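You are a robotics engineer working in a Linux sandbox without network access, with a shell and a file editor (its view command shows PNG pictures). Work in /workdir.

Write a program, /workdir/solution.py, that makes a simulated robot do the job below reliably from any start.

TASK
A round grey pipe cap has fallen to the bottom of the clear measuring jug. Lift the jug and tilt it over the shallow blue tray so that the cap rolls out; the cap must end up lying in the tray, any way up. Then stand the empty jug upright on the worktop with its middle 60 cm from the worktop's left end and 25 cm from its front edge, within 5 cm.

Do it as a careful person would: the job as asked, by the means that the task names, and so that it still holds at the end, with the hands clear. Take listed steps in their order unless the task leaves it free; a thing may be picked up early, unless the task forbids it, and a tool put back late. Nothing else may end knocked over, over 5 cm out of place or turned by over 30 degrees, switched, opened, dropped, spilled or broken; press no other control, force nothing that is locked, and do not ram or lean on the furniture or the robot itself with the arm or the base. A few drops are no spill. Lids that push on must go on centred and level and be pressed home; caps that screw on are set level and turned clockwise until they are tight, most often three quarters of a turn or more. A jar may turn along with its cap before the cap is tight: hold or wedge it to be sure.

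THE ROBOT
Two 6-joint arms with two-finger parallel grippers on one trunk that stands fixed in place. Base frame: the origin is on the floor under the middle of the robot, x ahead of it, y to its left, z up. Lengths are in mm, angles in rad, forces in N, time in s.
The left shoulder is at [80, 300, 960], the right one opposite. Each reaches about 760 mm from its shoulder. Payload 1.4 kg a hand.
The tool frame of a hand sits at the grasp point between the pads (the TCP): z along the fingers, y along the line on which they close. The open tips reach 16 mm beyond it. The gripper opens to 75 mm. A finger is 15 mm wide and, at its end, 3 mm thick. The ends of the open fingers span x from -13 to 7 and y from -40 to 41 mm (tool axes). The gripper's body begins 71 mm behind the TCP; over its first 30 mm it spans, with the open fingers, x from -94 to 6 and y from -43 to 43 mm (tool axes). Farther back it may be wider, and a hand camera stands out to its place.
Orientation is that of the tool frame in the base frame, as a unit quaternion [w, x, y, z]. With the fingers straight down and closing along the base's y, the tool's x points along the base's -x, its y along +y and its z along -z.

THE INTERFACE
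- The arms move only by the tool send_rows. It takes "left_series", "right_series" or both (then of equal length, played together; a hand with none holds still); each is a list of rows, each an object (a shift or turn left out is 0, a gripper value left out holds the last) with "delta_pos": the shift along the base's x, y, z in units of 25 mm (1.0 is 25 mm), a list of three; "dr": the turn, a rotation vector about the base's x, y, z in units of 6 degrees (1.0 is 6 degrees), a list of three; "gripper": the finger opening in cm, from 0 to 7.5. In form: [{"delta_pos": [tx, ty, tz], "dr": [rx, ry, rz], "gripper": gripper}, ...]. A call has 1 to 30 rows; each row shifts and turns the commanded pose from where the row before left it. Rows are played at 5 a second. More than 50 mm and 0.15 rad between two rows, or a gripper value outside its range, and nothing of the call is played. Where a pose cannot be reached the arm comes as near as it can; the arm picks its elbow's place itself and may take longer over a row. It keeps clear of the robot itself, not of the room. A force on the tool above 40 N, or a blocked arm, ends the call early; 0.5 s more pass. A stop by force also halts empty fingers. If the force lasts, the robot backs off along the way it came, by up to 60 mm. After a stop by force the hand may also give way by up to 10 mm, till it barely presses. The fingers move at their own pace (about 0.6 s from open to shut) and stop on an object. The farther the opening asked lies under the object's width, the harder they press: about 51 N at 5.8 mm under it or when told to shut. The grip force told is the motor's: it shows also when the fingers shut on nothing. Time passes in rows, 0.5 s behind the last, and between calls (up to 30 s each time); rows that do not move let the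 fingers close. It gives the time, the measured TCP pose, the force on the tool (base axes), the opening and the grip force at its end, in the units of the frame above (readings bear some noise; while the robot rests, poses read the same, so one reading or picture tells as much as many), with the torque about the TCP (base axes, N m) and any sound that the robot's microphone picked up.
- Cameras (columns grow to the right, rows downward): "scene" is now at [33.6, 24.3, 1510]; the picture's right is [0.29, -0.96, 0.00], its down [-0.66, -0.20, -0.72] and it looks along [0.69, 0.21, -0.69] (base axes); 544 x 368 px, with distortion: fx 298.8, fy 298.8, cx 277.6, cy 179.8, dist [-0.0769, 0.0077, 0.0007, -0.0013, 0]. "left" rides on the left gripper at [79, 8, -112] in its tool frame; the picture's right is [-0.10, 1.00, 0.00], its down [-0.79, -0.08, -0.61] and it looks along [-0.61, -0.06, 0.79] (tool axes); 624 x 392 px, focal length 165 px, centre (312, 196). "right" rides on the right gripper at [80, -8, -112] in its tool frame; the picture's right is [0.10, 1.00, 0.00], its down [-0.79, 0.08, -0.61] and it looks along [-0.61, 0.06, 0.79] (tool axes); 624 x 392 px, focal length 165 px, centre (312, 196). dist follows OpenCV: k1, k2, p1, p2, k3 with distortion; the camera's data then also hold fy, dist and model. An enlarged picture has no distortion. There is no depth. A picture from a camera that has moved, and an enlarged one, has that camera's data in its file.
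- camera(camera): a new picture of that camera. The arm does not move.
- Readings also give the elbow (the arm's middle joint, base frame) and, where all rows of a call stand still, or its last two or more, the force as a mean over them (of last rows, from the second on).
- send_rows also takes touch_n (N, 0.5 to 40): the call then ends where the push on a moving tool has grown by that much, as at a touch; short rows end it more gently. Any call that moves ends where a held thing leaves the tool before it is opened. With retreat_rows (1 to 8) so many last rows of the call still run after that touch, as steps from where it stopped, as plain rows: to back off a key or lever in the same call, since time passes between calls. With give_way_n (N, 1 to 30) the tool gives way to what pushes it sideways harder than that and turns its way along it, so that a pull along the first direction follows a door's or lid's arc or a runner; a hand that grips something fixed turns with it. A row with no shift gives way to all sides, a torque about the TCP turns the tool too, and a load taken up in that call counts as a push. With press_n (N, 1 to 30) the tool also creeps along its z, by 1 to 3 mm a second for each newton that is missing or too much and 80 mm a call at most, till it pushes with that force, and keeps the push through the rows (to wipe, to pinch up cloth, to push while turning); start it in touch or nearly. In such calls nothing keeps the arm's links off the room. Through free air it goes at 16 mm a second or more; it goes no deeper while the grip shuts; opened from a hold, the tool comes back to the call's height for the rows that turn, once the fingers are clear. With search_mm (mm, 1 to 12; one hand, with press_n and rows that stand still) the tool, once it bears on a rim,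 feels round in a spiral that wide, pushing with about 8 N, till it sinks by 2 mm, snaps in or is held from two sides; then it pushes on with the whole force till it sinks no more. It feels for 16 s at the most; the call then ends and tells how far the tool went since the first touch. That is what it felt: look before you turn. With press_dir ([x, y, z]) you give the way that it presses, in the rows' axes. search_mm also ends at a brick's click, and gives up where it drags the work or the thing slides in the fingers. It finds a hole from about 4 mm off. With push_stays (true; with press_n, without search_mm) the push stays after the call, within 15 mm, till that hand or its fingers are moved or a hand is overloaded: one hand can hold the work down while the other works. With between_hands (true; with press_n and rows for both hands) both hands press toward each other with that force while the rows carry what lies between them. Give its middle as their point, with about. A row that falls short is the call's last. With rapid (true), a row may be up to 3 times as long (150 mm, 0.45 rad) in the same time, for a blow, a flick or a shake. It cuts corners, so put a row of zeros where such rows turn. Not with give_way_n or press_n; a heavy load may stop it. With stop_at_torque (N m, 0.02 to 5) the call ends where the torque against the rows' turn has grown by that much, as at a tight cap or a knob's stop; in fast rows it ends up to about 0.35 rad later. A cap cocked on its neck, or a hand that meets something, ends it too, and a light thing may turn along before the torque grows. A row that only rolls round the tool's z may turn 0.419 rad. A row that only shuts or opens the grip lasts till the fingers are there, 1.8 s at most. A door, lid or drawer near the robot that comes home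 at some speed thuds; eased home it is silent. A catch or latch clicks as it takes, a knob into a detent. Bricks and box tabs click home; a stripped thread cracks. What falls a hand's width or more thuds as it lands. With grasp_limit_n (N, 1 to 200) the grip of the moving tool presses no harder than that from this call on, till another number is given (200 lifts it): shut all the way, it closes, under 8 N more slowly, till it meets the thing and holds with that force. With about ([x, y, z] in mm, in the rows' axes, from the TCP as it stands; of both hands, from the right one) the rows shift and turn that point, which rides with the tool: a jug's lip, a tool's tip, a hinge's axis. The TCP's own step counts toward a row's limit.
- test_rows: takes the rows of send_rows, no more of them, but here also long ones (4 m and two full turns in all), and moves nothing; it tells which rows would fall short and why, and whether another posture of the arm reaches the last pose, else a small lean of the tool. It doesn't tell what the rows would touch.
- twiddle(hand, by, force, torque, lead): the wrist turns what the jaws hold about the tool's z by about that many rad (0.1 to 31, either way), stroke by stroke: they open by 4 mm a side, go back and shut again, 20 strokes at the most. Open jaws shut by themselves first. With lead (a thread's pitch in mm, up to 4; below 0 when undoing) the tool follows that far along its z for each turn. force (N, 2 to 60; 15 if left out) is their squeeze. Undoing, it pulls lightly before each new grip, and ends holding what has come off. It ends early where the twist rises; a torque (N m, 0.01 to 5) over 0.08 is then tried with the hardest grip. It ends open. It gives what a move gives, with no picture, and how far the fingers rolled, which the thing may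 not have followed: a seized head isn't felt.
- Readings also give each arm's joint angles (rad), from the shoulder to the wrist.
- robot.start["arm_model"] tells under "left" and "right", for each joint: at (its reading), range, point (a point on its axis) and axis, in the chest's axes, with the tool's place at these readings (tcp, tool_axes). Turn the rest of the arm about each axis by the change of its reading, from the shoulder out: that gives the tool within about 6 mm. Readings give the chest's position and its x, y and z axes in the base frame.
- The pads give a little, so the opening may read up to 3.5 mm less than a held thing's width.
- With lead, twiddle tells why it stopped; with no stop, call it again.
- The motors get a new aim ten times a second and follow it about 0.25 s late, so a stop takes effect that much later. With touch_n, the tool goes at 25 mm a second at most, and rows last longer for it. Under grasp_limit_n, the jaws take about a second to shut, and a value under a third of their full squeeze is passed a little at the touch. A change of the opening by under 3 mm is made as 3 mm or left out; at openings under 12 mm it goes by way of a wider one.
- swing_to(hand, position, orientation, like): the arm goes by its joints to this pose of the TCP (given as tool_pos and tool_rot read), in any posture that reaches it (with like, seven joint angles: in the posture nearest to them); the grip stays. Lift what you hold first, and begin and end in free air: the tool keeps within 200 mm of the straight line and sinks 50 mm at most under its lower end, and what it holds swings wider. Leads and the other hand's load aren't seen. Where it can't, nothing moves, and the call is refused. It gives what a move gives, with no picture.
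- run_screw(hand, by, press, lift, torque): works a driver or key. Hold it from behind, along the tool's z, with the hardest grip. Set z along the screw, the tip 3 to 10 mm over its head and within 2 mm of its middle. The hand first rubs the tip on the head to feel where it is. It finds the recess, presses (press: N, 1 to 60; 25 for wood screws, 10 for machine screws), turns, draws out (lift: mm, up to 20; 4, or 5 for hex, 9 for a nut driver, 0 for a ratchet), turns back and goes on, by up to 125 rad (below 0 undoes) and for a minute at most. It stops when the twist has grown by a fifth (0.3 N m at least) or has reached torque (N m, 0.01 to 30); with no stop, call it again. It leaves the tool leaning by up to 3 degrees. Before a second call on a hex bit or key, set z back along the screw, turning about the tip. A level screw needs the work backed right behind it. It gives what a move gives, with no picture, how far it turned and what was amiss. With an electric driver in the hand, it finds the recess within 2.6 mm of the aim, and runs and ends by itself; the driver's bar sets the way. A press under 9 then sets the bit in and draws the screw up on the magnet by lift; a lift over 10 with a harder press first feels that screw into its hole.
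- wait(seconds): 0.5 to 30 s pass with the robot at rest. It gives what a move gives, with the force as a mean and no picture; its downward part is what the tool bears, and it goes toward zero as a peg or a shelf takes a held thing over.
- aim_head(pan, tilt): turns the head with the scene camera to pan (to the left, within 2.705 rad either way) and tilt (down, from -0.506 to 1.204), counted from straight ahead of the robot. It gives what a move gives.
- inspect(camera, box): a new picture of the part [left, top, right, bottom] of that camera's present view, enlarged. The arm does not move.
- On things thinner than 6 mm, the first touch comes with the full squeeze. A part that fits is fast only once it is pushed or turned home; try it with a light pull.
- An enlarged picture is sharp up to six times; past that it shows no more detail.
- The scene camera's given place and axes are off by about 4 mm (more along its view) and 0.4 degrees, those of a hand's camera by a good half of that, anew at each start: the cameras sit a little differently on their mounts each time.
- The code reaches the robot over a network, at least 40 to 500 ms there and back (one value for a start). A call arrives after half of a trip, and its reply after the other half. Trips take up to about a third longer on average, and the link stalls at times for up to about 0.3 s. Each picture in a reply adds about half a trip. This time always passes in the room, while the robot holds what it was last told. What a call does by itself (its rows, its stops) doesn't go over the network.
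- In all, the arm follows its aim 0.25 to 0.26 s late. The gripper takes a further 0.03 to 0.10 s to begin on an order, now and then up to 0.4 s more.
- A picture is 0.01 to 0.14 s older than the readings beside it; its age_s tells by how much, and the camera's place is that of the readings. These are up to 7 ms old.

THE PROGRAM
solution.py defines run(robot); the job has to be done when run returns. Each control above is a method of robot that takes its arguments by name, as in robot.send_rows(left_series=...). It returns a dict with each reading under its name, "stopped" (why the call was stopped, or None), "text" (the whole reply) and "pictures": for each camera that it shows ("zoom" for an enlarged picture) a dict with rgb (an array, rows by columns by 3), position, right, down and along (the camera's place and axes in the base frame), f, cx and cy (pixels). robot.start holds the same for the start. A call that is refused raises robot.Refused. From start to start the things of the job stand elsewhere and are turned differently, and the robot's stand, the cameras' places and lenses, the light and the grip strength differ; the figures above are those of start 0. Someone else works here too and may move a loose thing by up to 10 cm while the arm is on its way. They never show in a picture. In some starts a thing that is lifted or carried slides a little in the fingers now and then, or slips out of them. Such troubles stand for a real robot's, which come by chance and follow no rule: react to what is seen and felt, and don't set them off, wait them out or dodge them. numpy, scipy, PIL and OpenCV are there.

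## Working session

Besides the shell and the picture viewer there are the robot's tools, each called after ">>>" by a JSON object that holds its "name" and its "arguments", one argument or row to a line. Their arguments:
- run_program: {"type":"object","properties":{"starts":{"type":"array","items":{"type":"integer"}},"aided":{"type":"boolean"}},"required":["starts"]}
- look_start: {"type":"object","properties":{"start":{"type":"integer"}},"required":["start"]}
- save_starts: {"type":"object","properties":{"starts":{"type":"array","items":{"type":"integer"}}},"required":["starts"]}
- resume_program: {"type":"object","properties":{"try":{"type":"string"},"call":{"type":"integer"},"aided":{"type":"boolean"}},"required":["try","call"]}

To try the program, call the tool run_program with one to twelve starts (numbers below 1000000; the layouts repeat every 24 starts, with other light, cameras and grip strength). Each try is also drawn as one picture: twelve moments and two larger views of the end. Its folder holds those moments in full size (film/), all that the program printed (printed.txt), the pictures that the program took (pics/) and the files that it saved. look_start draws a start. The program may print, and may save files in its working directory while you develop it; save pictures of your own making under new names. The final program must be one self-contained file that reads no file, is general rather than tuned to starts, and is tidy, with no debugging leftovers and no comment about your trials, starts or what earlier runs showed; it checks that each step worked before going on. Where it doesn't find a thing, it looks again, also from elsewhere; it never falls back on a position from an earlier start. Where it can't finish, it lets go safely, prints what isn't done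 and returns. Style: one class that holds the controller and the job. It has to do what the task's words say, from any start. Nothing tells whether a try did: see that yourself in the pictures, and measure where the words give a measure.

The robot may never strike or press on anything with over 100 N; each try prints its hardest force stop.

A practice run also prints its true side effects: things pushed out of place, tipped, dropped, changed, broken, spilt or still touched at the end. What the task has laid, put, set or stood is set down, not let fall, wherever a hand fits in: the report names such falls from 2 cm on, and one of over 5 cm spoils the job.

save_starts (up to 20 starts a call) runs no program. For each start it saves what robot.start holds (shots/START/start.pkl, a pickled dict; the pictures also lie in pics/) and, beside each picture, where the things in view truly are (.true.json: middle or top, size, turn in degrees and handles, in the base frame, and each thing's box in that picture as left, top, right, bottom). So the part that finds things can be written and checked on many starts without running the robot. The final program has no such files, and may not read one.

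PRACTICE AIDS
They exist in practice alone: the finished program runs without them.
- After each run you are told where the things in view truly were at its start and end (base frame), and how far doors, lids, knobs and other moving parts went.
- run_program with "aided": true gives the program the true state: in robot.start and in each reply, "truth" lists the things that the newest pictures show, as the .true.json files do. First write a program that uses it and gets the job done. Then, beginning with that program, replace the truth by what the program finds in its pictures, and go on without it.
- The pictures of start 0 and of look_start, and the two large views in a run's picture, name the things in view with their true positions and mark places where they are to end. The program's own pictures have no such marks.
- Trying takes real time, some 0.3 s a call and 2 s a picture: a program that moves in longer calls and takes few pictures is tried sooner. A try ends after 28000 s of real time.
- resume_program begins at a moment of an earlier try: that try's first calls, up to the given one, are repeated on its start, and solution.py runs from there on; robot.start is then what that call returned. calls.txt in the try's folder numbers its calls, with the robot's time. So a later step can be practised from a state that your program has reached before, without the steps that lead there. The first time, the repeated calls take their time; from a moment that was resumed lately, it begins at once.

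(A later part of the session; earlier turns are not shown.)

>>> {"name": "run_program", "arguments": {
  "starts": [1,2,3,4,5,6,7,9,10,11,12,13],
  "aided": true
}}

```text
start 1: the program ran to its end; ended at 119 s after 95 calls; force stops 0; side effects: none; picture: runs/008_start1/film.png
truly, at the start (base frame, mm): measuring jug middle [530.0, 21.0, 978.0], turned -90.0 degrees; blue parts tray middle [560.0, 232.0, 916.0], turned -157.0 degrees; long worktop top [640.0, -300.0, 906.0], turned -90.0 degrees; pipe end cap middle [530.0, 36.0, 926.0], turned -90.0 degrees; parts tray top [560.0, 232.0, 910.0], turned -157.0 degrees; microfibre cloth middle [588.0, -511.0, 922.0], its own corners [[632.0, -439.0, 909.0], [670.0, -534.0, 913.0], [606.0, -631.0, 922.0], [578.0, -465.0, 931.0]], 43% lying open; far left unit top drawer middle [616.0, 141.0, 759.0], slid to 0.0 (shut 0.0, open 420.0); inner left unit top drawer middle [607.0, -535.0, 759.0], slid to 0.0 (shut 0.0, open 420.0)
truly, at the end (base frame, mm): measuring jug middle [628.0, -153.0, 978.0], turned -100.0 degrees; blue parts tray middle [558.0, 236.0, 916.0], turned -157.0 degrees; long worktop top [640.0, -300.0, 906.0], turned -90.0 degrees; pipe end cap middle [551.0, 228.0, 926.0], turned -48.0 degrees; parts tray top [558.0, 236.0, 910.0], turned -157.0 degrees; microfibre cloth middle [588.0, -511.0, 922.0], its own corners [[632.0, -439.0, 909.0], [670.0, -534.0, 913.0], [606.0, -631.0, 922.0], [578.0, -465.0, 931.0]], 43% lying open; inner left unit top drawer middle [607.0, -535.0, 759.0], slid to 0.0 (shut 0.0, open 420.0); far left unit top drawer middle [616.0, 141.0, 759.0], slid to 0.0 (shut 0.0, open 420.0)
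truly, parts that move: far left unit top drawer slides from 0 (shut) to 420 (open) mm: 0 at the start, 0 to 0 on the way, 0 at the end; inner left unit top drawer slides from 0 (shut) to 420 (open) mm: 0 at the start, 0 to 0 on the way, 0 at the end; far left unit second drawer slides from 0 (shut) to 420 (open) mm: 0 at the start, 0 to 0 on the way, 0 at the end

start 2: the program ran to its end; ended at 367 s after 251 calls; force stops 0; side effects: end cap on the floor; picture: runs/008_start2/film.png
truly, at the start (base frame, mm): measuring jug middle [530.0, -122.0, 978.0], turned -90.0 degrees; blue parts tray middle [533.0, 137.0, 916.0], turned 40.0 degrees; pipe end cap middle [530.0, -107.0, 926.0], turned -90.0 degrees; parts tray top [533.0, 137.0, 910.0], turned 40.0 degrees; microfibre cloth middle [588.0, -461.0, 922.0], its own corners [[632.0, -389.0, 909.0], [670.0, -484.0, 913.0], [606.0, -581.0, 922.0], [578.0, -415.0, 931.0]], 43% lying open; far left unit top drawer middle [616.0, 191.0, 759.0], slid to 0.0 (shut 0.0, open 420.0); inner left unit top drawer middle [607.0, -485.0, 759.0], slid to 0.0 (shut 0.0, open 420.0)
truly, at the end (base frame, mm): measuring jug middle [646.0, -102.0, 978.0], turned -65.0 degrees; blue parts tray middle [533.0, 137.0, 916.0], turned 40.0 degrees; long worktop top [640.0, -250.0, 906.0], turned -90.0 degrees; pipe end cap middle [854.0, 754.0, 21.0], turned 80.0 degrees; parts tray top [533.0, 137.0, 910.0], turned 40.0 degrees; microfibre cloth middle [588.0, -461.0, 922.0], its own corners [[632.0, -389.0, 909.0], [670.0, -484.0, 913.0], [606.0, -581.0, 922.0], [578.0, -415.0, 931.0]], 43% lying open; far left unit top drawer middle [616.0, 191.0, 759.0], slid to 0.0 (shut 0.0, open 420.0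); inner left unit top drawer middle [607.0, -485.0, 759.0], slid to 0.0 (shut 0.0, open 420.0)
truly, parts that move: far left unit top drawer slides from 0 (shut) to 420 (open) mm: 0 at the start, 0 to 0 on the way, 0 at the end; inner left unit top drawer slides from 0 (shut) to 420 (open) mm: 0 at the start, 0 to 0 on the way, 0 at the end
solution.py:388: RuntimeWarning: invalid value encountered in arccos
  e='pred-true %s tilt %.0f'%((m-j['centre']).round(0),np.degrees(np.arccos(J[2,2])))

start 3: the program ran to its end; ended at 49 s after 43 calls; force stops 0; side effects: jug tipped; picture: runs/008_start3/film.png
truly, at the start (base frame, mm): measuring jug middle [435.0, -65.0, 978.0], turned -90.0 degrees; blue parts tray middle [492.0, 235.0, 916.0], turned -115.0 degrees; long worktop top [640.0, -250.0, 906.0], turned -90.0 degrees; pipe end cap middle [435.0, -50.0, 926.0], turned -90.0 degrees; parts tray top [492.0, 235.0, 910.0], turned -115.0 degrees; microfibre cloth middle [588.0, -461.0, 922.0], its own corners [[632.0, -389.0, 909.0], [670.0, -484.0, 913.0], [606.0, -581.0, 922.0], [578.0, -415.0, 931.0]], 43% lying open; far left unit top drawer middle [616.0, 191.0, 759.0], slid to 0.0 (shut 0.0, open 420.0); inner left unit top drawer middle [607.0, -485.0, 759.0], slid to 0.0 (shut 0.0, open 420.0)
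truly, at the end (base frame, mm): measuring jug middle [664.0, 175.0, 954.0], turned 14.0 degrees; blue parts tray middle [491.0, 235.0, 916.0], turned -116.0 degrees; long worktop top [640.0, -250.0, 906.0], turned -90.0 degrees; pipe end cap middle [659.0, 130.0, 930.0], turned -168.0 degrees; parts tray top [491.0, 235.0, 910.0], turned -116.0 degrees; microfibre cloth middle [588.0, -461.0, 922.0], its own corners [[632.0, -389.0, 909.0], [670.0, -484.0, 913.0], [606.0, -581.0, 922.0], [578.0, -415.0, 931.0]], 43% lying open; inner left unit top drawer middle [607.0, -485.0, 759.0], slid to 0.0 (shut 0.0, open 420.0); far left unit top drawer middle [616.0, 191.0, 759.0], slid to 0.0 (shut 0.0, open 420.0)
truly, parts that move: far left unit top drawer slides from 0 (shut) to 420 (open) mm: 0 at the start, 0 to 0 on the way, 0 at the end; inner left unit top drawer slides from 0 (shut) to 420 (open) mm: 0 at the start, 0 to 0 on the way, 0 at the end

start 4: the program ran to its end; ended at 87 s after 86 calls; force stops 0; side effects: jug tipped; jug was dropped, not set down; picture: runs/008_start4/film.png
truly, at the start (base frame, mm): measuring jug middle [530.0, -153.0, 978.0], turned -90.0 degrees; blue parts tray middle [563.0, 155.0, 916.0], turned 35.0 degrees; long worktop top [640.0, -250.0, 906.0], turned -90.0 degrees; pipe end cap middle [530.0, -138.0, 926.0], turned -90.0 degrees; parts tray top [563.0, 155.0, 910.0], turned 35.0 degrees; microfibre cloth middle [588.0, -461.0, 922.0], its own corners [[632.0, -389.0, 909.0], [670.0, -484.0, 913.0], [606.0, -581.0, 922.0], [578.0, -415.0, 931.0]], 43% lying open; far left unit top drawer middle [616.0, 191.0, 759.0], slid to 0.0 (shut 0.0, open 420.0); inner left unit top drawer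 middle [607.0, -485.0, 759.0], slid to 0.0 (shut 0.0, open 420.0)
truly, at the end (base frame, mm): measuring jug middle [762.0, 214.0, 954.0], turned 45.0 degrees; blue parts tray middle [559.0, 155.0, 916.0], turned 34.0 degrees; long worktop top [640.0, -250.0, 906.0], turned -90.0 degrees; pipe end cap middle [765.0, 185.0, 928.0], turned -117.0 degrees; parts tray top [559.0, 155.0, 910.0], turned 34.0 degrees; far left unit top drawer middle [616.0, 191.0, 759.0], slid to 0.0 (shut 0.0, open 420.0)
truly, parts that move: far left unit top drawer slides from 0 (shut) to 420 (open) mm: 0 at the start, 0 to 0 on the way, 0 at the end; inner left unit top drawer slides from 0 (shut) to 420 (open) mm: 0 at the start, 0 to 0 on the way, 0 at the end

start 5: the program ran to its end; ended at 79 s after 62 calls; force stops 0; side effects: none; picture: runs/008_start5/film.png
truly, at the start (base frame, mm): measuring jug middle [498.0, -165.0, 978.0], turned -90.0 degrees; blue parts tray middle [490.0, 45.0, 916.0], turned 94.0 degrees; long worktop top [640.0, -350.0, 906.0], turned -90.0 degrees; pipe end cap middle [498.0, -150.0, 926.0], turned -90.0 degrees; parts tray top [490.0, 45.0, 910.0], turned 94.0 degrees; microfibre cloth middle [588.0, -561.0, 922.0], its own corners [[632.0, -489.0, 909.0], [670.0, -584.0, 913.0], [606.0, -681.0, 922.0], [578.0, -515.0, 931.0]], 43% lying open; far left unit top drawer middle [616.0, 91.0, 759.0], slid to 0.0 (shut 0.0, open 420.0); inner left unit top drawer middle [607.0, -585.0, 759.0], slid to 0.0 (shut 0.0, open 420.0)
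truly, at the end (base frame, mm): measuring jug middle [631.0, -205.0, 978.0], turned -59.0 degrees; blue parts tray middle [493.0, 46.0, 916.0], turned 95.0 degrees; long worktop top [640.0, -350.0, 906.0], turned -90.0 degrees; pipe end cap middle [472.0, 60.0, 931.0], turned 160.0 degrees; parts tray top [493.0, 46.0, 910.0], turned 95.0 degrees; microfibre cloth middle [588.0, -561.0, 922.0], its own corners [[632.0, -489.0, 909.0], [670.0, -584.0, 913.0], [606.0, -681.0, 922.0], [578.0, -515.0, 931.0]], 43% lying open; inner left unit top drawer middle [607.0, -585.0, 759.0], slid to 0.0 (shut 0.0, open 420.0); far left unit top drawer middle [616.0, 91.0, 759.0], slid to 0.0 (shut 0.0, open 420.0)
truly, parts that move: far left unit top drawer slides from 0 (shut) to 420 (open) mm: 0 at the start, 0 to 0 on the way, 0 at the end; inner left unit top drawer slides from 0 (shut) to 420 (open) mm: 0 at the start, 0 to 0 on the way, 0 at the end

start 6: the program ran to its end; ended at 79 s after 59 calls; force stops 0; side effects: none; picture: runs/008_start6/film.png
truly, at the start (base frame, mm): measuring jug middle [530.0, 56.0, 978.0], turned -90.0 degrees; blue parts tray middle [585.0, 316.0, 916.0], turned -166.0 degrees; long worktop top [640.0, -250.0, 906.0], turned -90.0 degrees; pipe end cap middle [530.0, 71.0, 926.0], turned -90.0 degrees; parts tray top [585.0, 316.0, 910.0], turned -166.0 degrees; microfibre cloth middle [588.0, -461.0, 922.0], its own corners [[632.0, -389.0, 909.0], [670.0, -484.0, 913.0], [606.0, -581.0, 922.0], [578.0, -415.0, 931.0]], 43% lying open; far left unit top drawer middle [616.0, 191.0, 759.0], slid to 0.0 (shut 0.0, open 420.0); inner left unit top drawer middle [607.0, -485.0, 759.0], slid to 0.0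 (shut 0.0, open 420.0)
truly, at the end (base frame, mm): measuring jug middle [626.0, -107.0, 978.0], turned -151.0 degrees; blue parts tray middle [584.0, 317.0, 916.0], turned -166.0 degrees; long worktop top [640.0, -250.0, 906.0], turned -90.0 degrees; pipe end cap middle [553.0, 337.0, 926.0], turned 94.0 degrees; parts tray top [584.0, 317.0, 910.0], turned -166.0 degrees; microfibre cloth middle [588.0, -461.0, 922.0], its own corners [[632.0, -389.0, 909.0], [670.0, -484.0, 913.0], [606.0, -581.0, 922.0], [578.0, -415.0, 931.0]], 43% lying open; inner left unit top drawer middle [607.0, -485.0, 759.0], slid to 0.0 (shut 0.0, open 420.0); far left unit top drawer middle [616.0, 191.0, 759.0], slid to 0.0 (shut 0.0, open 420.0)
truly, parts that move: far left unit top drawer slides from 0 (shut) to 420 (open) mm: 0 at the start, 0 to 0 on the way, 0 at the end; inner left unit top drawer slides from 0 (shut) to 420 (open) mm: 0 at the start, 0 to 0 on the way, 0 at the end
solution.py:388: RuntimeWarning: invalid value encountered in arccos
  e='pred-true %s tilt %.0f'%((m-j['centre']).round(0),np.degrees(np.arccos(J[2,2])))

start 7: the program ran to its end; ended at 83 s after 61 calls; force stops 0; side effects: none; picture: runs/008_start7/film.png
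truly, at the start (base frame, mm): measuring jug middle [530.0, 87.0, 978.0], turned -90.0 degrees; blue parts tray middle [572.0, 320.0, 916.0], turned 3.0 degrees; long worktop top [640.0, -250.0, 906.0], turned -90.0 degrees; pipe end cap middle [530.0, 102.0, 926.0], turned -90.0 degrees; parts tray top [572.0, 320.0, 910.0], turned 3.0 degrees; microfibre cloth middle [588.0, -461.0, 922.0], its own corners [[632.0, -389.0, 909.0], [670.0, -484.0, 913.0], [606.0, -581.0, 922.0], [578.0, -415.0, 931.0]], 43% lying open; far left unit top drawer middle [616.0, 191.0, 759.0], slid to 0.0 (shut 0.0, open 420.0); inner left unit top drawer middle [607.0, -485.0, 759.0], slid to 0.0 (shut 0.0, open 420.0)
truly, at the end (base frame, mm): measuring jug middle [629.0, -105.0, 978.0], turned -150.0 degrees; blue parts tray middle [572.0, 320.0, 916.0], turned 3.0 degrees; long worktop top [640.0, -250.0, 906.0], turned -90.0 degrees; pipe end cap middle [588.0, 358.0, 931.0], turned 92.0 degrees; parts tray top [572.0, 320.0, 910.0], turned 3.0 degrees; microfibre cloth middle [588.0, -461.0, 922.0], its own corners [[632.0, -389.0, 909.0], [670.0, -484.0, 913.0], [606.0, -581.0, 922.0], [578.0, -415.0, 931.0]], 43% lying open; inner left unit top drawer middle [607.0, -485.0, 759.0], slid to 0.0 (shut 0.0, open 420.0); far left unit top drawer middle [616.0, 191.0, 759.0], slid to 0.0 (shut 0.0, open 420.0)
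truly, parts that move: far left unit top drawer slides from 0 (shut) to 420 (open) mm: 0 at the start, 0 to 0 on the way, 0 at the end; inner left unit top drawer slides from 0 (shut) to 420 (open) mm: 0 at the start, 0 to 0 on the way, 0 at the end
solution.py:388: RuntimeWarning: invalid value encountered in arccos
  e='pred-true %s tilt %.0f'%((m-j['centre']).round(0),np.degrees(np.arccos(J[2,2])))

start 9: the program ran to its end; ended at 88 s after 59 calls; force stops 0; side effects: none; picture: runs/008_start9/film.png
truly, at the start (base frame, mm): measuring jug middle [530.0, -124.0, 978.0], turned -90.0 degrees; blue parts tray middle [563.0, 114.0, 916.0], turned -54.0 degrees; pipe end cap middle [530.0, -109.0, 926.0], turned -90.0 degrees; parts tray top [563.0, 114.0, 910.0], turned -54.0 degrees; microfibre cloth middle [588.0, -461.0, 922.0], its own corners [[632.0, -389.0, 909.0], [670.0, -484.0, 913.0], [606.0, -581.0, 922.0], [578.0, -415.0, 931.0]], 43% lying open; far left unit top drawer middle [616.0, 191.0, 759.0], slid to 0.0 (shut 0.0, open 420.0); inner left unit top drawer middle [607.0, -485.0, 759.0], slid to 0.0 (shut 0.0, open 420.0)
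truly, at the end (base frame, mm): measuring jug middle [641.0, -107.0, 978.0], turned -73.0 degrees; blue parts tray middle [562.0, 115.0, 916.0], turned -55.0 degrees; long worktop top [640.0, -250.0, 906.0], turned -90.0 degrees; pipe end cap middle [568.0, 116.0, 931.0], turned -36.0 degrees; parts tray top [562.0, 115.0, 910.0], turned -55.0 degrees; microfibre cloth middle [588.0, -461.0, 922.0], its own corners [[632.0, -389.0, 909.0], [670.0, -484.0, 913.0], [606.0, -581.0, 922.0], [578.0, -415.0, 931.0]], 43% lying open; far left unit top drawer middle [616.0, 191.0, 759.0], slid to 0.0 (shut 0.0, open 420.0); inner left unit top drawer middle [607.0, -485.0, 759.0], slid to 0.0 (shut 0.0, open 420.0)
truly, parts that move: far left unit top drawer slides from 0 (shut) to 420 (open) mm: 0 at the start, 0 to 0 on the way, 0 at the end; inner left unit top drawer slides from 0 (shut) to 420 (open) mm: 0 at the start, 0 to 0 on the way, 0 at the end

start 10: the program ran to its end; ended at 118 s after 113 calls; force stops 0; side effects: none; picture: runs/008_start10/film.png
truly, at the start (base frame, mm): measuring jug middle [530.0, -181.0, 978.0], turned -90.0 degrees; blue parts tray middle [600.0, 148.0, 916.0], turned 78.0 degrees; long worktop top [640.0, -300.0, 906.0], turned -90.0 degrees; pipe end cap middle [530.0, -166.0, 926.0], turned -90.0 degrees; parts tray top [600.0, 148.0, 910.0], turned 78.0 degrees; microfibre cloth middle [588.0, -511.0, 922.0], its own corners [[632.0, -439.0, 909.0], [670.0, -534.0, 913.0], [606.0, -631.0, 922.0], [578.0, -465.0, 931.0]], 43% lying open; far left unit top drawer middle [616.0, 141.0, 759.0], slid to 0.0 (shut 0.0, open 420.0); inner left unit top drawer middle [607.0, -535.0, 759.0], slid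 to 0.0 (shut 0.0, open 420.0)
truly, at the end (base frame, mm): measuring jug middle [642.0, -155.0, 978.0], turned -94.0 degrees; blue parts tray middle [598.0, 149.0, 916.0], turned 77.0 degrees; long worktop top [640.0, -300.0, 906.0], turned -90.0 degrees; pipe end cap middle [562.0, 149.0, 926.0], turned 177.0 degrees; parts tray top [598.0, 149.0, 910.0], turned 77.0 degrees; microfibre cloth middle [588.0, -511.0, 922.0], its own corners [[632.0, -439.0, 909.0], [670.0, -534.0, 913.0], [606.0, -631.0, 922.0], [578.0, -465.0, 931.0]], 43% lying open; inner left unit top drawer middle [607.0, -535.0, 759.0], slid to 0.0 (shut 0.0, open 420.0); far left unit top drawer middle [616.0, 141.0, 759.0], slid to 0.0 (shut 0.0, open 420.0)
truly, parts that move: far left unit top drawer slides from 0 (shut) to 420 (open) mm: 0 at the start, 0 to 0 on the way, 0 at the end; inner left unit top drawer slides from 0 (shut) to 420 (open) mm: 0 at the start, 0 to 0 on the way, 0 at the end

start 11: the program ran to its end; ended at 73 s after 61 calls; force stops 0; side effects: none; picture: runs/008_start11/film.png
truly, at the start (base frame, mm): measuring jug middle [473.0, -15.0, 978.0], turned -90.0 degrees; blue parts tray middle [495.0, 236.0, 916.0], turned -146.0 degrees; long worktop top [640.0, -200.0, 906.0], turned -90.0 degrees; pipe end cap middle [473.0, 0.0, 926.0], turned -90.0 degrees; parts tray top [495.0, 236.0, 910.0], turned -146.0 degrees; microfibre cloth middle [588.0, -411.0, 922.0], its own corners [[632.0, -339.0, 909.0], [670.0, -434.0, 913.0], [606.0, -531.0, 922.0], [578.0, -365.0, 931.0]], 43% lying open; far left unit top drawer middle [616.0, 241.0, 759.0], slid to 0.0 (shut 0.0, open 420.0); inner left unit top drawer middle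 [607.0, -435.0, 759.0], slid to 0.0 (shut 0.0, open 420.0); far left unit second drawer middle [615.0, 241.0, 565.0], slid to 0.0 (shut 0.0, open 420.0)
truly, at the end (base frame, mm): measuring jug middle [632.0, -58.0, 978.0], turned -137.0 degrees; blue parts tray middle [494.0, 237.0, 916.0], turned -146.0 degrees; long worktop top [640.0, -200.0, 906.0], turned -90.0 degrees; pipe end cap middle [476.0, 270.0, 934.0], turned -55.0 degrees; parts tray top [494.0, 237.0, 910.0], turned -146.0 degrees; microfibre cloth middle [588.0, -411.0, 922.0], its own corners [[632.0, -339.0, 909.0], [670.0, -434.0, 913.0], [606.0, -531.0, 922.0], [578.0, -365.0, 931.0]], 43% lying open; inner left unit top drawer middle [607.0, -435.0, 759.0], slid to 0.0 (shut 0.0, open 420.0); far left unit top drawer middle [616.0, 241.0, 759.0], slid to 0.0 (shut 0.0, open 420.0)
truly, parts that move: far left unit top drawer slides from 0 (shut) to 420 (open) mm: 0 at the start, 0 to 0 on the way, 0 at the end; inner left unit top drawer slides from 0 (shut) to 420 (open) mm: 0 at the start, 0 to 0 on the way, 0 at the end; far left unit second drawer slides from 0 (shut) to 420 (open) mm: 0 at the start, 0 to 0 on the way, 0 at the end

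start 12: the program ran to its end; ended at 76 s after 63 calls; force stops 0; side effects: none; picture: runs/008_start12/film.png
truly, at the start (base frame, mm): measuring jug middle [477.0, -115.0, 978.0], turned -90.0 degrees; blue parts tray middle [499.0, 227.0, 916.0], turned -12.0 degrees; long worktop top [690.0, -300.0, 906.0], turned -90.0 degrees; pipe end cap middle [477.0, -100.0, 926.0], turned -90.0 degrees; parts tray top [499.0, 227.0, 910.0], turned -12.0 degrees; microfibre cloth middle [638.0, -511.0, 922.0], its own corners [[682.0, -439.0, 909.0], [720.0, -534.0, 913.0], [656.0, -631.0, 922.0], [628.0, -465.0, 931.0]], 43% lying open; far left unit top drawer middle [666.0, 141.0, 759.0], slid to 0.0 (shut 0.0, open 420.0); inner left unit top drawer middle [657.0, -535.0, 759.0], slid to 0.0 (shut 0.0, open 420.0)
truly, at the end (base frame, mm): measuring jug middle [680.0, -153.0, 978.0], turned -90.0 degrees; blue parts tray middle [497.0, 225.0, 916.0], turned -11.0 degrees; long worktop top [690.0, -300.0, 906.0], turned -90.0 degrees; pipe end cap middle [431.0, 217.0, 931.0], turned 86.0 degrees; parts tray top [497.0, 225.0, 910.0], turned -11.0 degrees; microfibre cloth middle [638.0, -511.0, 922.0], its own corners [[682.0, -439.0, 909.0], [720.0, -534.0, 913.0], [656.0, -631.0, 922.0], [628.0, -465.0, 931.0]], 43% lying open
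truly, parts that move: far left unit top drawer slides from 0 (shut) to 420 (open) mm: 0 at the start, 0 to 0 on the way, 0 at the end; inner left unit top drawer slides from 0 (shut) to 420 (open) mm: 0 at the start, 0 to 0 on the way, 0 at the end

start 13: the program ran to its end; ended at 99 s after 63 calls; force stops 0; side effects: none; picture: runs/008_start13/film.png
truly, at the start (base frame, mm): measuring jug middle [455.0, -165.0, 978.0], turned -90.0 degrees; blue parts tray middle [547.0, 120.0, 916.0], turned -49.0 degrees; long worktop top [640.0, -350.0, 906.0], turned -90.0 degrees; pipe end cap middle [455.0, -150.0, 926.0], turned -90.0 degrees; parts tray top [547.0, 120.0, 910.0], turned -49.0 degrees; microfibre cloth middle [588.0, -561.0, 922.0], its own corners [[632.0, -489.0, 909.0], [670.0, -584.0, 913.0], [606.0, -681.0, 922.0], [578.0, -515.0, 931.0]], 43% lying open; far left unit top drawer middle [616.0, 91.0, 759.0], slid to 0.0 (shut 0.0, open 420.0); inner left unit top drawer middle [607.0, -585.0, 759.0], slid to 0.0 (shut 0.0, open 420.0)
truly, at the end (base frame, mm): measuring jug middle [632.0, -208.0, 978.0], turned -80.0 degrees; blue parts tray middle [547.0, 120.0, 916.0], turned -49.0 degrees; long worktop top [640.0, -350.0, 906.0], turned -90.0 degrees; pipe end cap middle [555.0, 56.0, 931.0], turned 95.0 degrees; parts tray top [547.0, 120.0, 910.0], turned -49.0 degrees; microfibre cloth middle [588.0, -561.0, 922.0], its own corners [[632.0, -489.0, 909.0], [670.0, -584.0, 913.0], [606.0, -681.0, 922.0], [578.0, -515.0, 931.0]], 43% lying open
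truly, parts that move: far left unit top drawer slides from 0 (shut) to 420 (open) mm: 0 at the start, 0 to 0 on the way, 0 at the end; inner left unit top drawer slides from 0 (shut) to 420 (open) mm: 0 at the start, 0 to 0 on the way, 0 at the end
```

```bash
cd /workdir && ls . dev runs && cat dev/p_head.py dev/p_kin.py
```

```text
.:
dev
pics
runs
shots
solution.py
start0

dev:
a_rest.py
a_t.py
base.py
e2.py
feas.py
fit0.py
kin.py
mont.py
p_head.py
p_kin.py
p_move.py
plantest.py
pt2.py
pt3.py
show.py
v1.py
v2.py
v3.py

runs:
003_start0
004_start0
005_start0
005_start8
006_start0
007_start0
007_start8
008_start1
008_start10
008_start11
008_start12
008_start13
008_start2
008_start3
008_start4
008_start5
008_start6
008_start7
008_start9
"""Tip a pipe cap out of a measuring jug into a tray, then stand the jug at its place.

Poses are 4x4 matrices in the base frame (mm), often stacked along leading axes. The jug's
frame lies in the middle of its foot, with x toward the handle and z toward the mouth.
"""
import cv2
import numpy as np
from scipy.ndimage import map_coordinates
from scipy.spatial.transform import Rotation

X, Y, Z = np.eye(3)
rad = np.radians
inv = np.linalg.inv


def norm(vectors):
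    return np.linalg.norm(vectors, axis=-1)


def unit(vectors):
    return vectors / norm(vectors)[..., None]


def shift(x=0.0, y=0.0, z=0.0):
    offset = np.stack(np.broadcast_arrays(x, y, z), -1)
    pose = np.tile(np.eye(4), offset.shape[:-1] + (1, 1))
    pose[..., :3, 3] = offset
    return pose


def turn(axis, angle=1.0):
    vector = np.asarray(angle, float)[..., None] * axis
    pose = np.tile(np.eye(4), vector.shape[:-1] + (1, 1))
    matrices = Rotation.from_rotvec(vector.reshape(-1, 3)).as_matrix()
    pose[..., :3, :3] = matrices.reshape(vector.shape + (3,))
    return pose


def place(pose, points):
    """Points given in the frame of a pose, in the frame that the pose is given in."""
    return points @ pose[..., :3, :3].swapaxes(-1, -2) + pose[..., None, :3, 3]


def difference(start, end):
    """The shift and the rotation vector that lead from one pose to another."""
    matrices = end[..., :3, :3] @ start[..., :3, :3].swapaxes(-1, -2)
    vector = Rotation.from_matrix(matrices.reshape(-1, 3, 3)).as_rotvec()
    return end[..., :3, 3] - start[..., :3, 3], vector.reshape(matrices.shape[:-1])


def between(start, end, shares):
    """Poses at these shares of the straight way from start to end, along a new last stack axis."""
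    step, vector = difference(start, end)
    shares = np.asarray(shares, float)[:, None]
    poses = turn(vector[..., None, :] * shares) @ start[..., None, :, :]
    poses[..., :3, 3] = start[..., None, :3, 3] + step[..., None, :] * shares
    return poses


def heading(pose):
    """The direction of a pose's x axis seen from above; tipping about its y axis keeps it."""
    return np.arctan2(-pose[..., 0, 1], pose[..., 1, 1])


def project(picture, points):
    rays = points - picture["position"]
    scale = picture["f"] / np.maximum(rays @ picture["along"], 1.0)
    return np.stack([picture["cx"] + scale * (rays @ picture["right"]),
                     picture["cy"] + scale * (rays @ picture["down"])], -1)


def back_project(picture, pixels, height):
    """Where the lines of sight through these pixels meet a level plane."""
    slopes = (pixels - [picture["cx"], picture["cy"]]) / picture["f"]
    rays = picture["along"] + slopes @ np.array([picture["right"], picture["down"]])
    return picture["position"] + rays * (height - picture["position"][2]) / rays[..., 2:]


def sample(image, pixels):
    return map_coordinates(image, [pixels[..., 1], pixels[..., 0]], order=1)


def ring(radius, height, angles):
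    return np.stack(np.broadcast_arrays(radius * np.cos(angles), radius * np.sin(angles), height), -1)


class JugJob:
    """Controller and job: looks, plans within the reach of both arms, acts and checks."""

    HANDS = ("right", "left")
    WORKTOP = 906.0
    FROM_LEFT, FROM_FRONT = 600.0, 250.0

    FOOT_RADIUS, RIM_RADIUS, JUG_HEIGHT, SPOUT = 50.0, 59.5, 145.0, 12.0
    LIP = np.array([[-RIM_RADIUS - SPOUT, 0.0, JUG_HEIGHT]])
    JUG_MIDDLE = np.array([[8.0, 0.0, JUG_HEIGHT / 2]])
    JUG_HULL = np.vstack([ring(FOOT_RADIUS, 0.0, rad(np.arange(0, 360, 30))),
                          ring(RIM_RADIUS, JUG_HEIGHT, rad(np.arange(0, 360, 30))),
                          [[-55.0, 0.0, 70.0]], LIP])
    TRAY_HALF, TRAY_HEIGHT = np.array([85.0, 60.0]), 20.0
    CAP_RADIUS, CAP_HEIGHT = 21.0, 32.0

    # Balls that enclose a hand, in its tool frame: x, y, z and radius.
    HAND_BALLS = np.array([[0, -22, 5, 12], [0, 22, 5, 12], [-5, -35, -55, 15], [-5, 35, -55, 15],
                           [-80, -35, -65, 18], [-80, 35, -65, 18], [-44, 0, -100, 50],
                           [79, 0, -112, 18], [-44, 0, -166, 50]], float)
    # The fingers pinch the handle from the jug's side, low enough to pass under the handle's top.
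    GRIP_POINT, GRIP_PITCH, GRIP_OPENING = (96.0, 70.0), rad(24), 42.0
    STAGING, CLOSE_UP = 170.0, 65.0
    CARRY_GAP, POUR_GAP = 24.0, 14.0
    SAFE_TILT, FULL_TILT = rad(85), rad(116)

    class Setback(Exception):
        """A step did not work; the job goes on from what is seen afterwards."""

    def __init__(self, robot):
        self.robot = robot
        self.state = dict(robot.start)
        self.arms = {hand: self.arm_geometry(hand) for hand in self.HANDS}
        self.command = {hand: self.tool(hand) for hand in self.HANDS}
        self.mounts = {hand: self.camera_mount(hand) for hand in self.HANDS}
        self.view = None      # the scene camera's newest plain picture
        self.corner = None    # the worktop's front left corner, x pointing to the back
        self.tray = None
        self.clutter = []     # other things on the worktop: (pose, half sides, height)
        self.jug = None       # the jug where it was last seen standing or lying
        self.hold = None      # the tool's pose in the jug's frame, while the jug is held
        self.poured = False

    # ------------------------------------------------------------------ reach and clearance

    def arm_geometry(self, hand):
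        """Link lengths and the limits of the angles that arm_angles works with."""
        model = self.state["arm_model"][hand]
        joints = [0, 1, 3, 4, 5, 6]
        points = np.array(model["point"])[joints] + self.state["chest position"]
        axes = np.array(model["axis"])[joints]
        tool = shift(*(np.array(model["tcp"]) + self.state["chest position"]))
        tool[:3, :3] = np.array(model["tool_axes"]).T
        wrist = points[4] + axes[4] * ((points[5] - points[4]) @ axes[4])
        arm = {"base": np.append(points[0, :2], points[1, 2]),
               "offset": norm(points[1, :2] - points[0, :2]),
               "links": norm(np.diff([*points[1:4], wrist], axis=0)),
               "wrist": place(inv(tool), wrist[None])}
        side = np.cross(Z, unit((wrist - arm["base"]) * [1, 1, 0]))
        senses = [Z, -side, side, -side, np.cross(wrist - points[3], side), tool[:3, 2]]
        signs = np.sign((axes * senses).sum(1))
        room = np.array(model["range"])[joints] - np.array(model["at"])[joints, None]
        arm["limits"] = np.sort(self.arm_angles(arm, tool)[0][:, None] + signs[:, None] * room)
        return arm

    @staticmethod
    def arm_angles(arm, tools):
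        """Inverse kinematics: the six angles, the reach left over and the forearm's end."""
        upper, fore, short = arm["links"]
        wrist = place(tools, arm["wrist"])[..., 0, :] - arm["base"]
        out = unit(wrist * [1, 1, 0])
        along, thumb = tools[..., :3, 2], tools[..., :3, 0]
        yaw = np.arcsin(np.clip((along * np.cross(Z, out)).sum(-1), -1, 1))
        pitch = np.arctan2(along[..., 2], (along * out).sum(-1))
        cos, sin = np.cos(pitch)[..., None], np.sin(pitch)[..., None]
        under = sin * out - cos * Z
        roll = np.arctan2((thumb * np.cross(along, under)).sum(-1), (thumb * under).sum(-1))
        end = wrist - short * (cos * out + sin * Z)
        ahead, up = (end * out).sum(-1) - arm["offset"], end[..., 2]
        span = np.hypot(ahead, up)
        elbow = np.arccos(np.clip((span ** 2 - upper ** 2 - fore ** 2) / (2 * upper * fore), -1, 1))
        lift = np.arctan2(up, ahead) + np.arctan2(fore * np.sin(elbow), upper + fore * np.cos(elbow))
        swing = np.arctan2(out[..., 1], out[..., 0])
        angles = np.stack([swing, lift, elbow, pitch - lift + elbow, yaw, roll], -1)
        return angles, upper + fore - span, end + arm["base"]

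    def ground(self, points, radii=0.0, jug=None):
        """The height of what lies under or close beside these points, with sloping flanks."""
        tray_top = self.CAP_HEIGHT + 8 if self.poured else self.TRAY_HEIGHT
        boxes = self.clutter + [(self.tray, self.TRAY_HALF, tray_top)]
        if jug is not None:
            middle = place(jug, self.JUG_MIDDLE)[0]
            boxes = boxes + [(shift(*middle) @ turn(Z, heading(jug)), np.array([95.0, 62.0]), 165.0)]
        heights = np.zeros(points.shape[:-1])
        for pose, half, top in boxes:
            outside = norm(np.maximum(np.abs(place(inv(pose), points)[..., :2]) - half, 0))
            heights = np.maximum(heights, top - 2 * np.maximum(outside - radii - 12, 0))
        return self.WORKTOP + heights

    def slack(self, hand, tools, jug=None):
        """The least room that the arm has at each pose; from 1 on it is enough."""
        arm = self.arms[hand]
        angles, reach, forearm = self.arm_angles(arm, tools)
        joints = np.minimum(angles - arm["limits"][:, 0], arm["limits"][:, 1] - angles).min(-1)
        centres = np.concatenate([place(tools, self.HAND_BALLS[:, :3]), forearm[..., None, :]], -2)
        radii = np.append(self.HAND_BALLS[:, 3], 50.0)
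        above = (centres[..., 2] - radii - self.ground(centres, radii, jug)).min(-1)
        wall = -(place(inv(self.corner), centres)[..., 1] + radii).max(-1)
        shoulder = (norm(centres - arm["base"] - X * arm["offset"]) - radii).min(-1) - 62
        trunk = (norm(centres[..., :2]) - radii).min(-1) - 80
        other = self.HANDS[hand == self.HANDS[0]]
        idle = place(self.rest_pose(other), np.array([[0.0, 0.0, -60.0]]))
        apart = (norm(centres - idle) - radii).min(-1) - 90
        return np.minimum.reduce([joints / rad(6), reach / 25, above / 8, (wall + 40) / 20,
                                  shoulder / 10, trunk / 20, apart / 20])

    # ------------------------------------------------------------------ planning

    @staticmethod
    def level_hand(azimuth, pitch):
        """The tool pointing outward and a little down, with its camera underneath."""
        return turn(Z, azimuth) @ turn(Y, np.pi / 2 + pitch)

    def rest_pose(self, hand):
        side = 1 if hand == "left" else -1
        return shift(315, 335 * side, 985) @ self.level_hand(rad(8) * side, rad(20))

    def grip(self, side, back=0.0):
        """The tool in the jug's frame, at the handle or that far before it, on either side."""
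        radius, height = self.GRIP_POINT
        rise = np.maximum(back - self.CLOSE_UP, 0) * 0.3
        return (shift(radius, -side * (back + 2), height + rise)
                @ self.level_hand(side * np.pi / 2, self.GRIP_PITCH))

    def standing(self, x, y, yaw):
        return shift(x, y, self.WORKTOP) @ turn(Z, yaw)

    def hover(self, jugs, gap):
        """These poses of the jug, raised or lowered to leave that gap under it."""
        points = place(jugs, self.JUG_HULL)
        return shift(z=(self.ground(points) - points[..., 2]).max(-1) + gap) @ jugs

    def carry_way(self, start, end, hold, count=9):
        """Tool poses that take the upright jug low over the worktop from start to end."""
        tools = between(start @ hold, end @ hold, np.linspace(0, 1, count))
        return self.hover(tools @ inv(hold), self.CARRY_GAP) @ hold

    def pour_way(self, first_yaw, last_yaw, tilts):
        """Jug poses from upright beside the tray to tipped with the lip just short of its middle."""
        share = np.minimum(tilts / self.SAFE_TILT, 1)
        yaw = first_yaw + (tilts / self.FULL_TILT) ** 2 * (last_yaw - first_yaw)
        jugs = turn(Z, yaw) @ turn(Y, -tilts)
        lips = self.tray[:3, 3] + ring(100 - 75 * share, 0.0, yaw)
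        jugs[..., :3, 3] = lips - place(jugs, self.LIP)[..., 0, :]
        return self.hover(jugs, self.CARRY_GAP + share ** 2 * (self.POUR_GAP - self.CARRY_GAP))

    def pick_slack(self, hand, side, jugs):
        backs = np.array([0.0, self.CLOSE_UP, self.STAGING])
        return self.slack(hand, jugs[..., None, :, :] @ self.grip(side, backs)).min(-1)

    def plan_pour(self, hand, hold, jug):
        """The slack and the jug's first and last yaw for the easiest way of pouring."""
        first, swing = (grid.ravel() for grid in np.meshgrid(rad(np.arange(0, 360, 10)),
                                                             rad(np.arange(-120, 121, 10))))
        tilts = np.linspace(0, self.FULL_TILT, 8)
        jugs = self.pour_way(first[:, None], (first + swing)[:, None], tilts)
        slack = np.minimum(self.slack(hand, jugs @ hold).min(-1),
                           self.slack(hand, self.carry_way(jug, jugs[:, 0], hold)).min(-1))
        detour = np.abs(swing) + norm(difference(jug, jugs[:, 0])[1])
        best = np.argmax(np.minimum(slack, 2.0) - 0.25 * detour + (slack >= 1))
        return slack[best], first[best], first[best] + swing[best]

    def plan_stand(self, hand, hold, start, spots, cost=0.0):
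        """The slack and the pose for the easiest of these places to stand the jug at."""
        side = np.sign(hold[1, 2])
        foot = place(spots, self.JUG_HULL[:12])
        free = 1 - (self.ground(foot).max(-1) - self.WORKTOP) / 5
        inside = (place(inv(self.corner), foot)[..., :2] * [1, -1]).min((-1, -2)) / 15
        slack = np.minimum.reduce([self.pick_slack(hand, side, spots), inside, np.where(free < 1, free, 9),
                                   self.slack(hand, self.carry_way(start, spots, hold)).min(-1)])
        detour = norm(difference(start, spots)[1])
        best = np.argmax(np.minimum(slack, 2.0) - 0.25 * detour - cost + (slack >= 1))
        return slack[best], spots[best]

    def goal(self):
        return place(self.corner, np.array([[self.FROM_FRONT, -self.FROM_LEFT, 0.0]]))[0]

    def plan_goal(self, hand, hold, start):
        offsets = np.vstack([[0, 0, 0], ring(15.0, 0.0, rad(np.arange(0, 360, 45)))])
        spots = self.standing(*(self.goal() + offsets[:, None]).transpose(2, 0, 1)[:2],
                              rad(np.arange(0, 360, 10))) @ shift(-self.JUG_MIDDLE[0, 0])
        cost = np.repeat(norm(offsets) / 15, spots.shape[1])
        return self.plan_stand(hand, hold, start, spots.reshape(-1, 4, 4), cost)

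    def plan_relay(self, hand, hold, start):
        """A place from which a fresh grip, of either hand, can do the next step of the job."""
        x, y, yaw = np.meshgrid(self.corner[0, 3] + np.arange(80, 281, 40), np.arange(-200, 201, 40),
                                rad(np.arange(0, 360, 20)))
        spots = self.standing(x.ravel(), y.ravel(), yaw.ravel())
        onward = np.full(len(spots), -9.0)
        for taker in self.HANDS:
            for side in (1, -1):
                reached = self.pick_slack(taker, side, spots)
                plan = self.plan_goal if self.poured else self.plan_pour
                ahead = plan(taker, self.grip(side), spots[reached.argmax()])[0]
                onward = np.maximum(onward, np.minimum(reached, ahead))
        good = onward >= min(1.2, onward.max())
        far = norm(spots[:, :2, 3] - start[:2, 3]) / 400
        return self.plan_stand(hand, hold, start, spots[good], (far - np.minimum(onward, 2.0))[good])

    def choose_grip(self):
        """The hand and the side of the jug with which the most of the job gets done."""
        options = []
        for hand in self.HANDS:
            for side in (1, -1):
                slacks = [self.pick_slack(hand, side, self.jug)]
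                if slacks[0] < 0.3:
                    continue
                hold, start = self.grip(side), self.jug
                if not self.poured:
                    slack, first, last = self.plan_pour(hand, hold, start)
                    slacks.append(slack)
                    start = self.pour_way(first, last, np.zeros(1))[0]
                slacks.append(self.plan_goal(hand, hold, start)[0])
                least = np.minimum.accumulate(slacks)
                steps = int((least >= 1).sum())
                options.append((steps, least[max(steps - 1, 0)], hand, side))
        if not options:
            raise self.Setback("the jug's handle is out of reach")
        return max(options)[2:]
```

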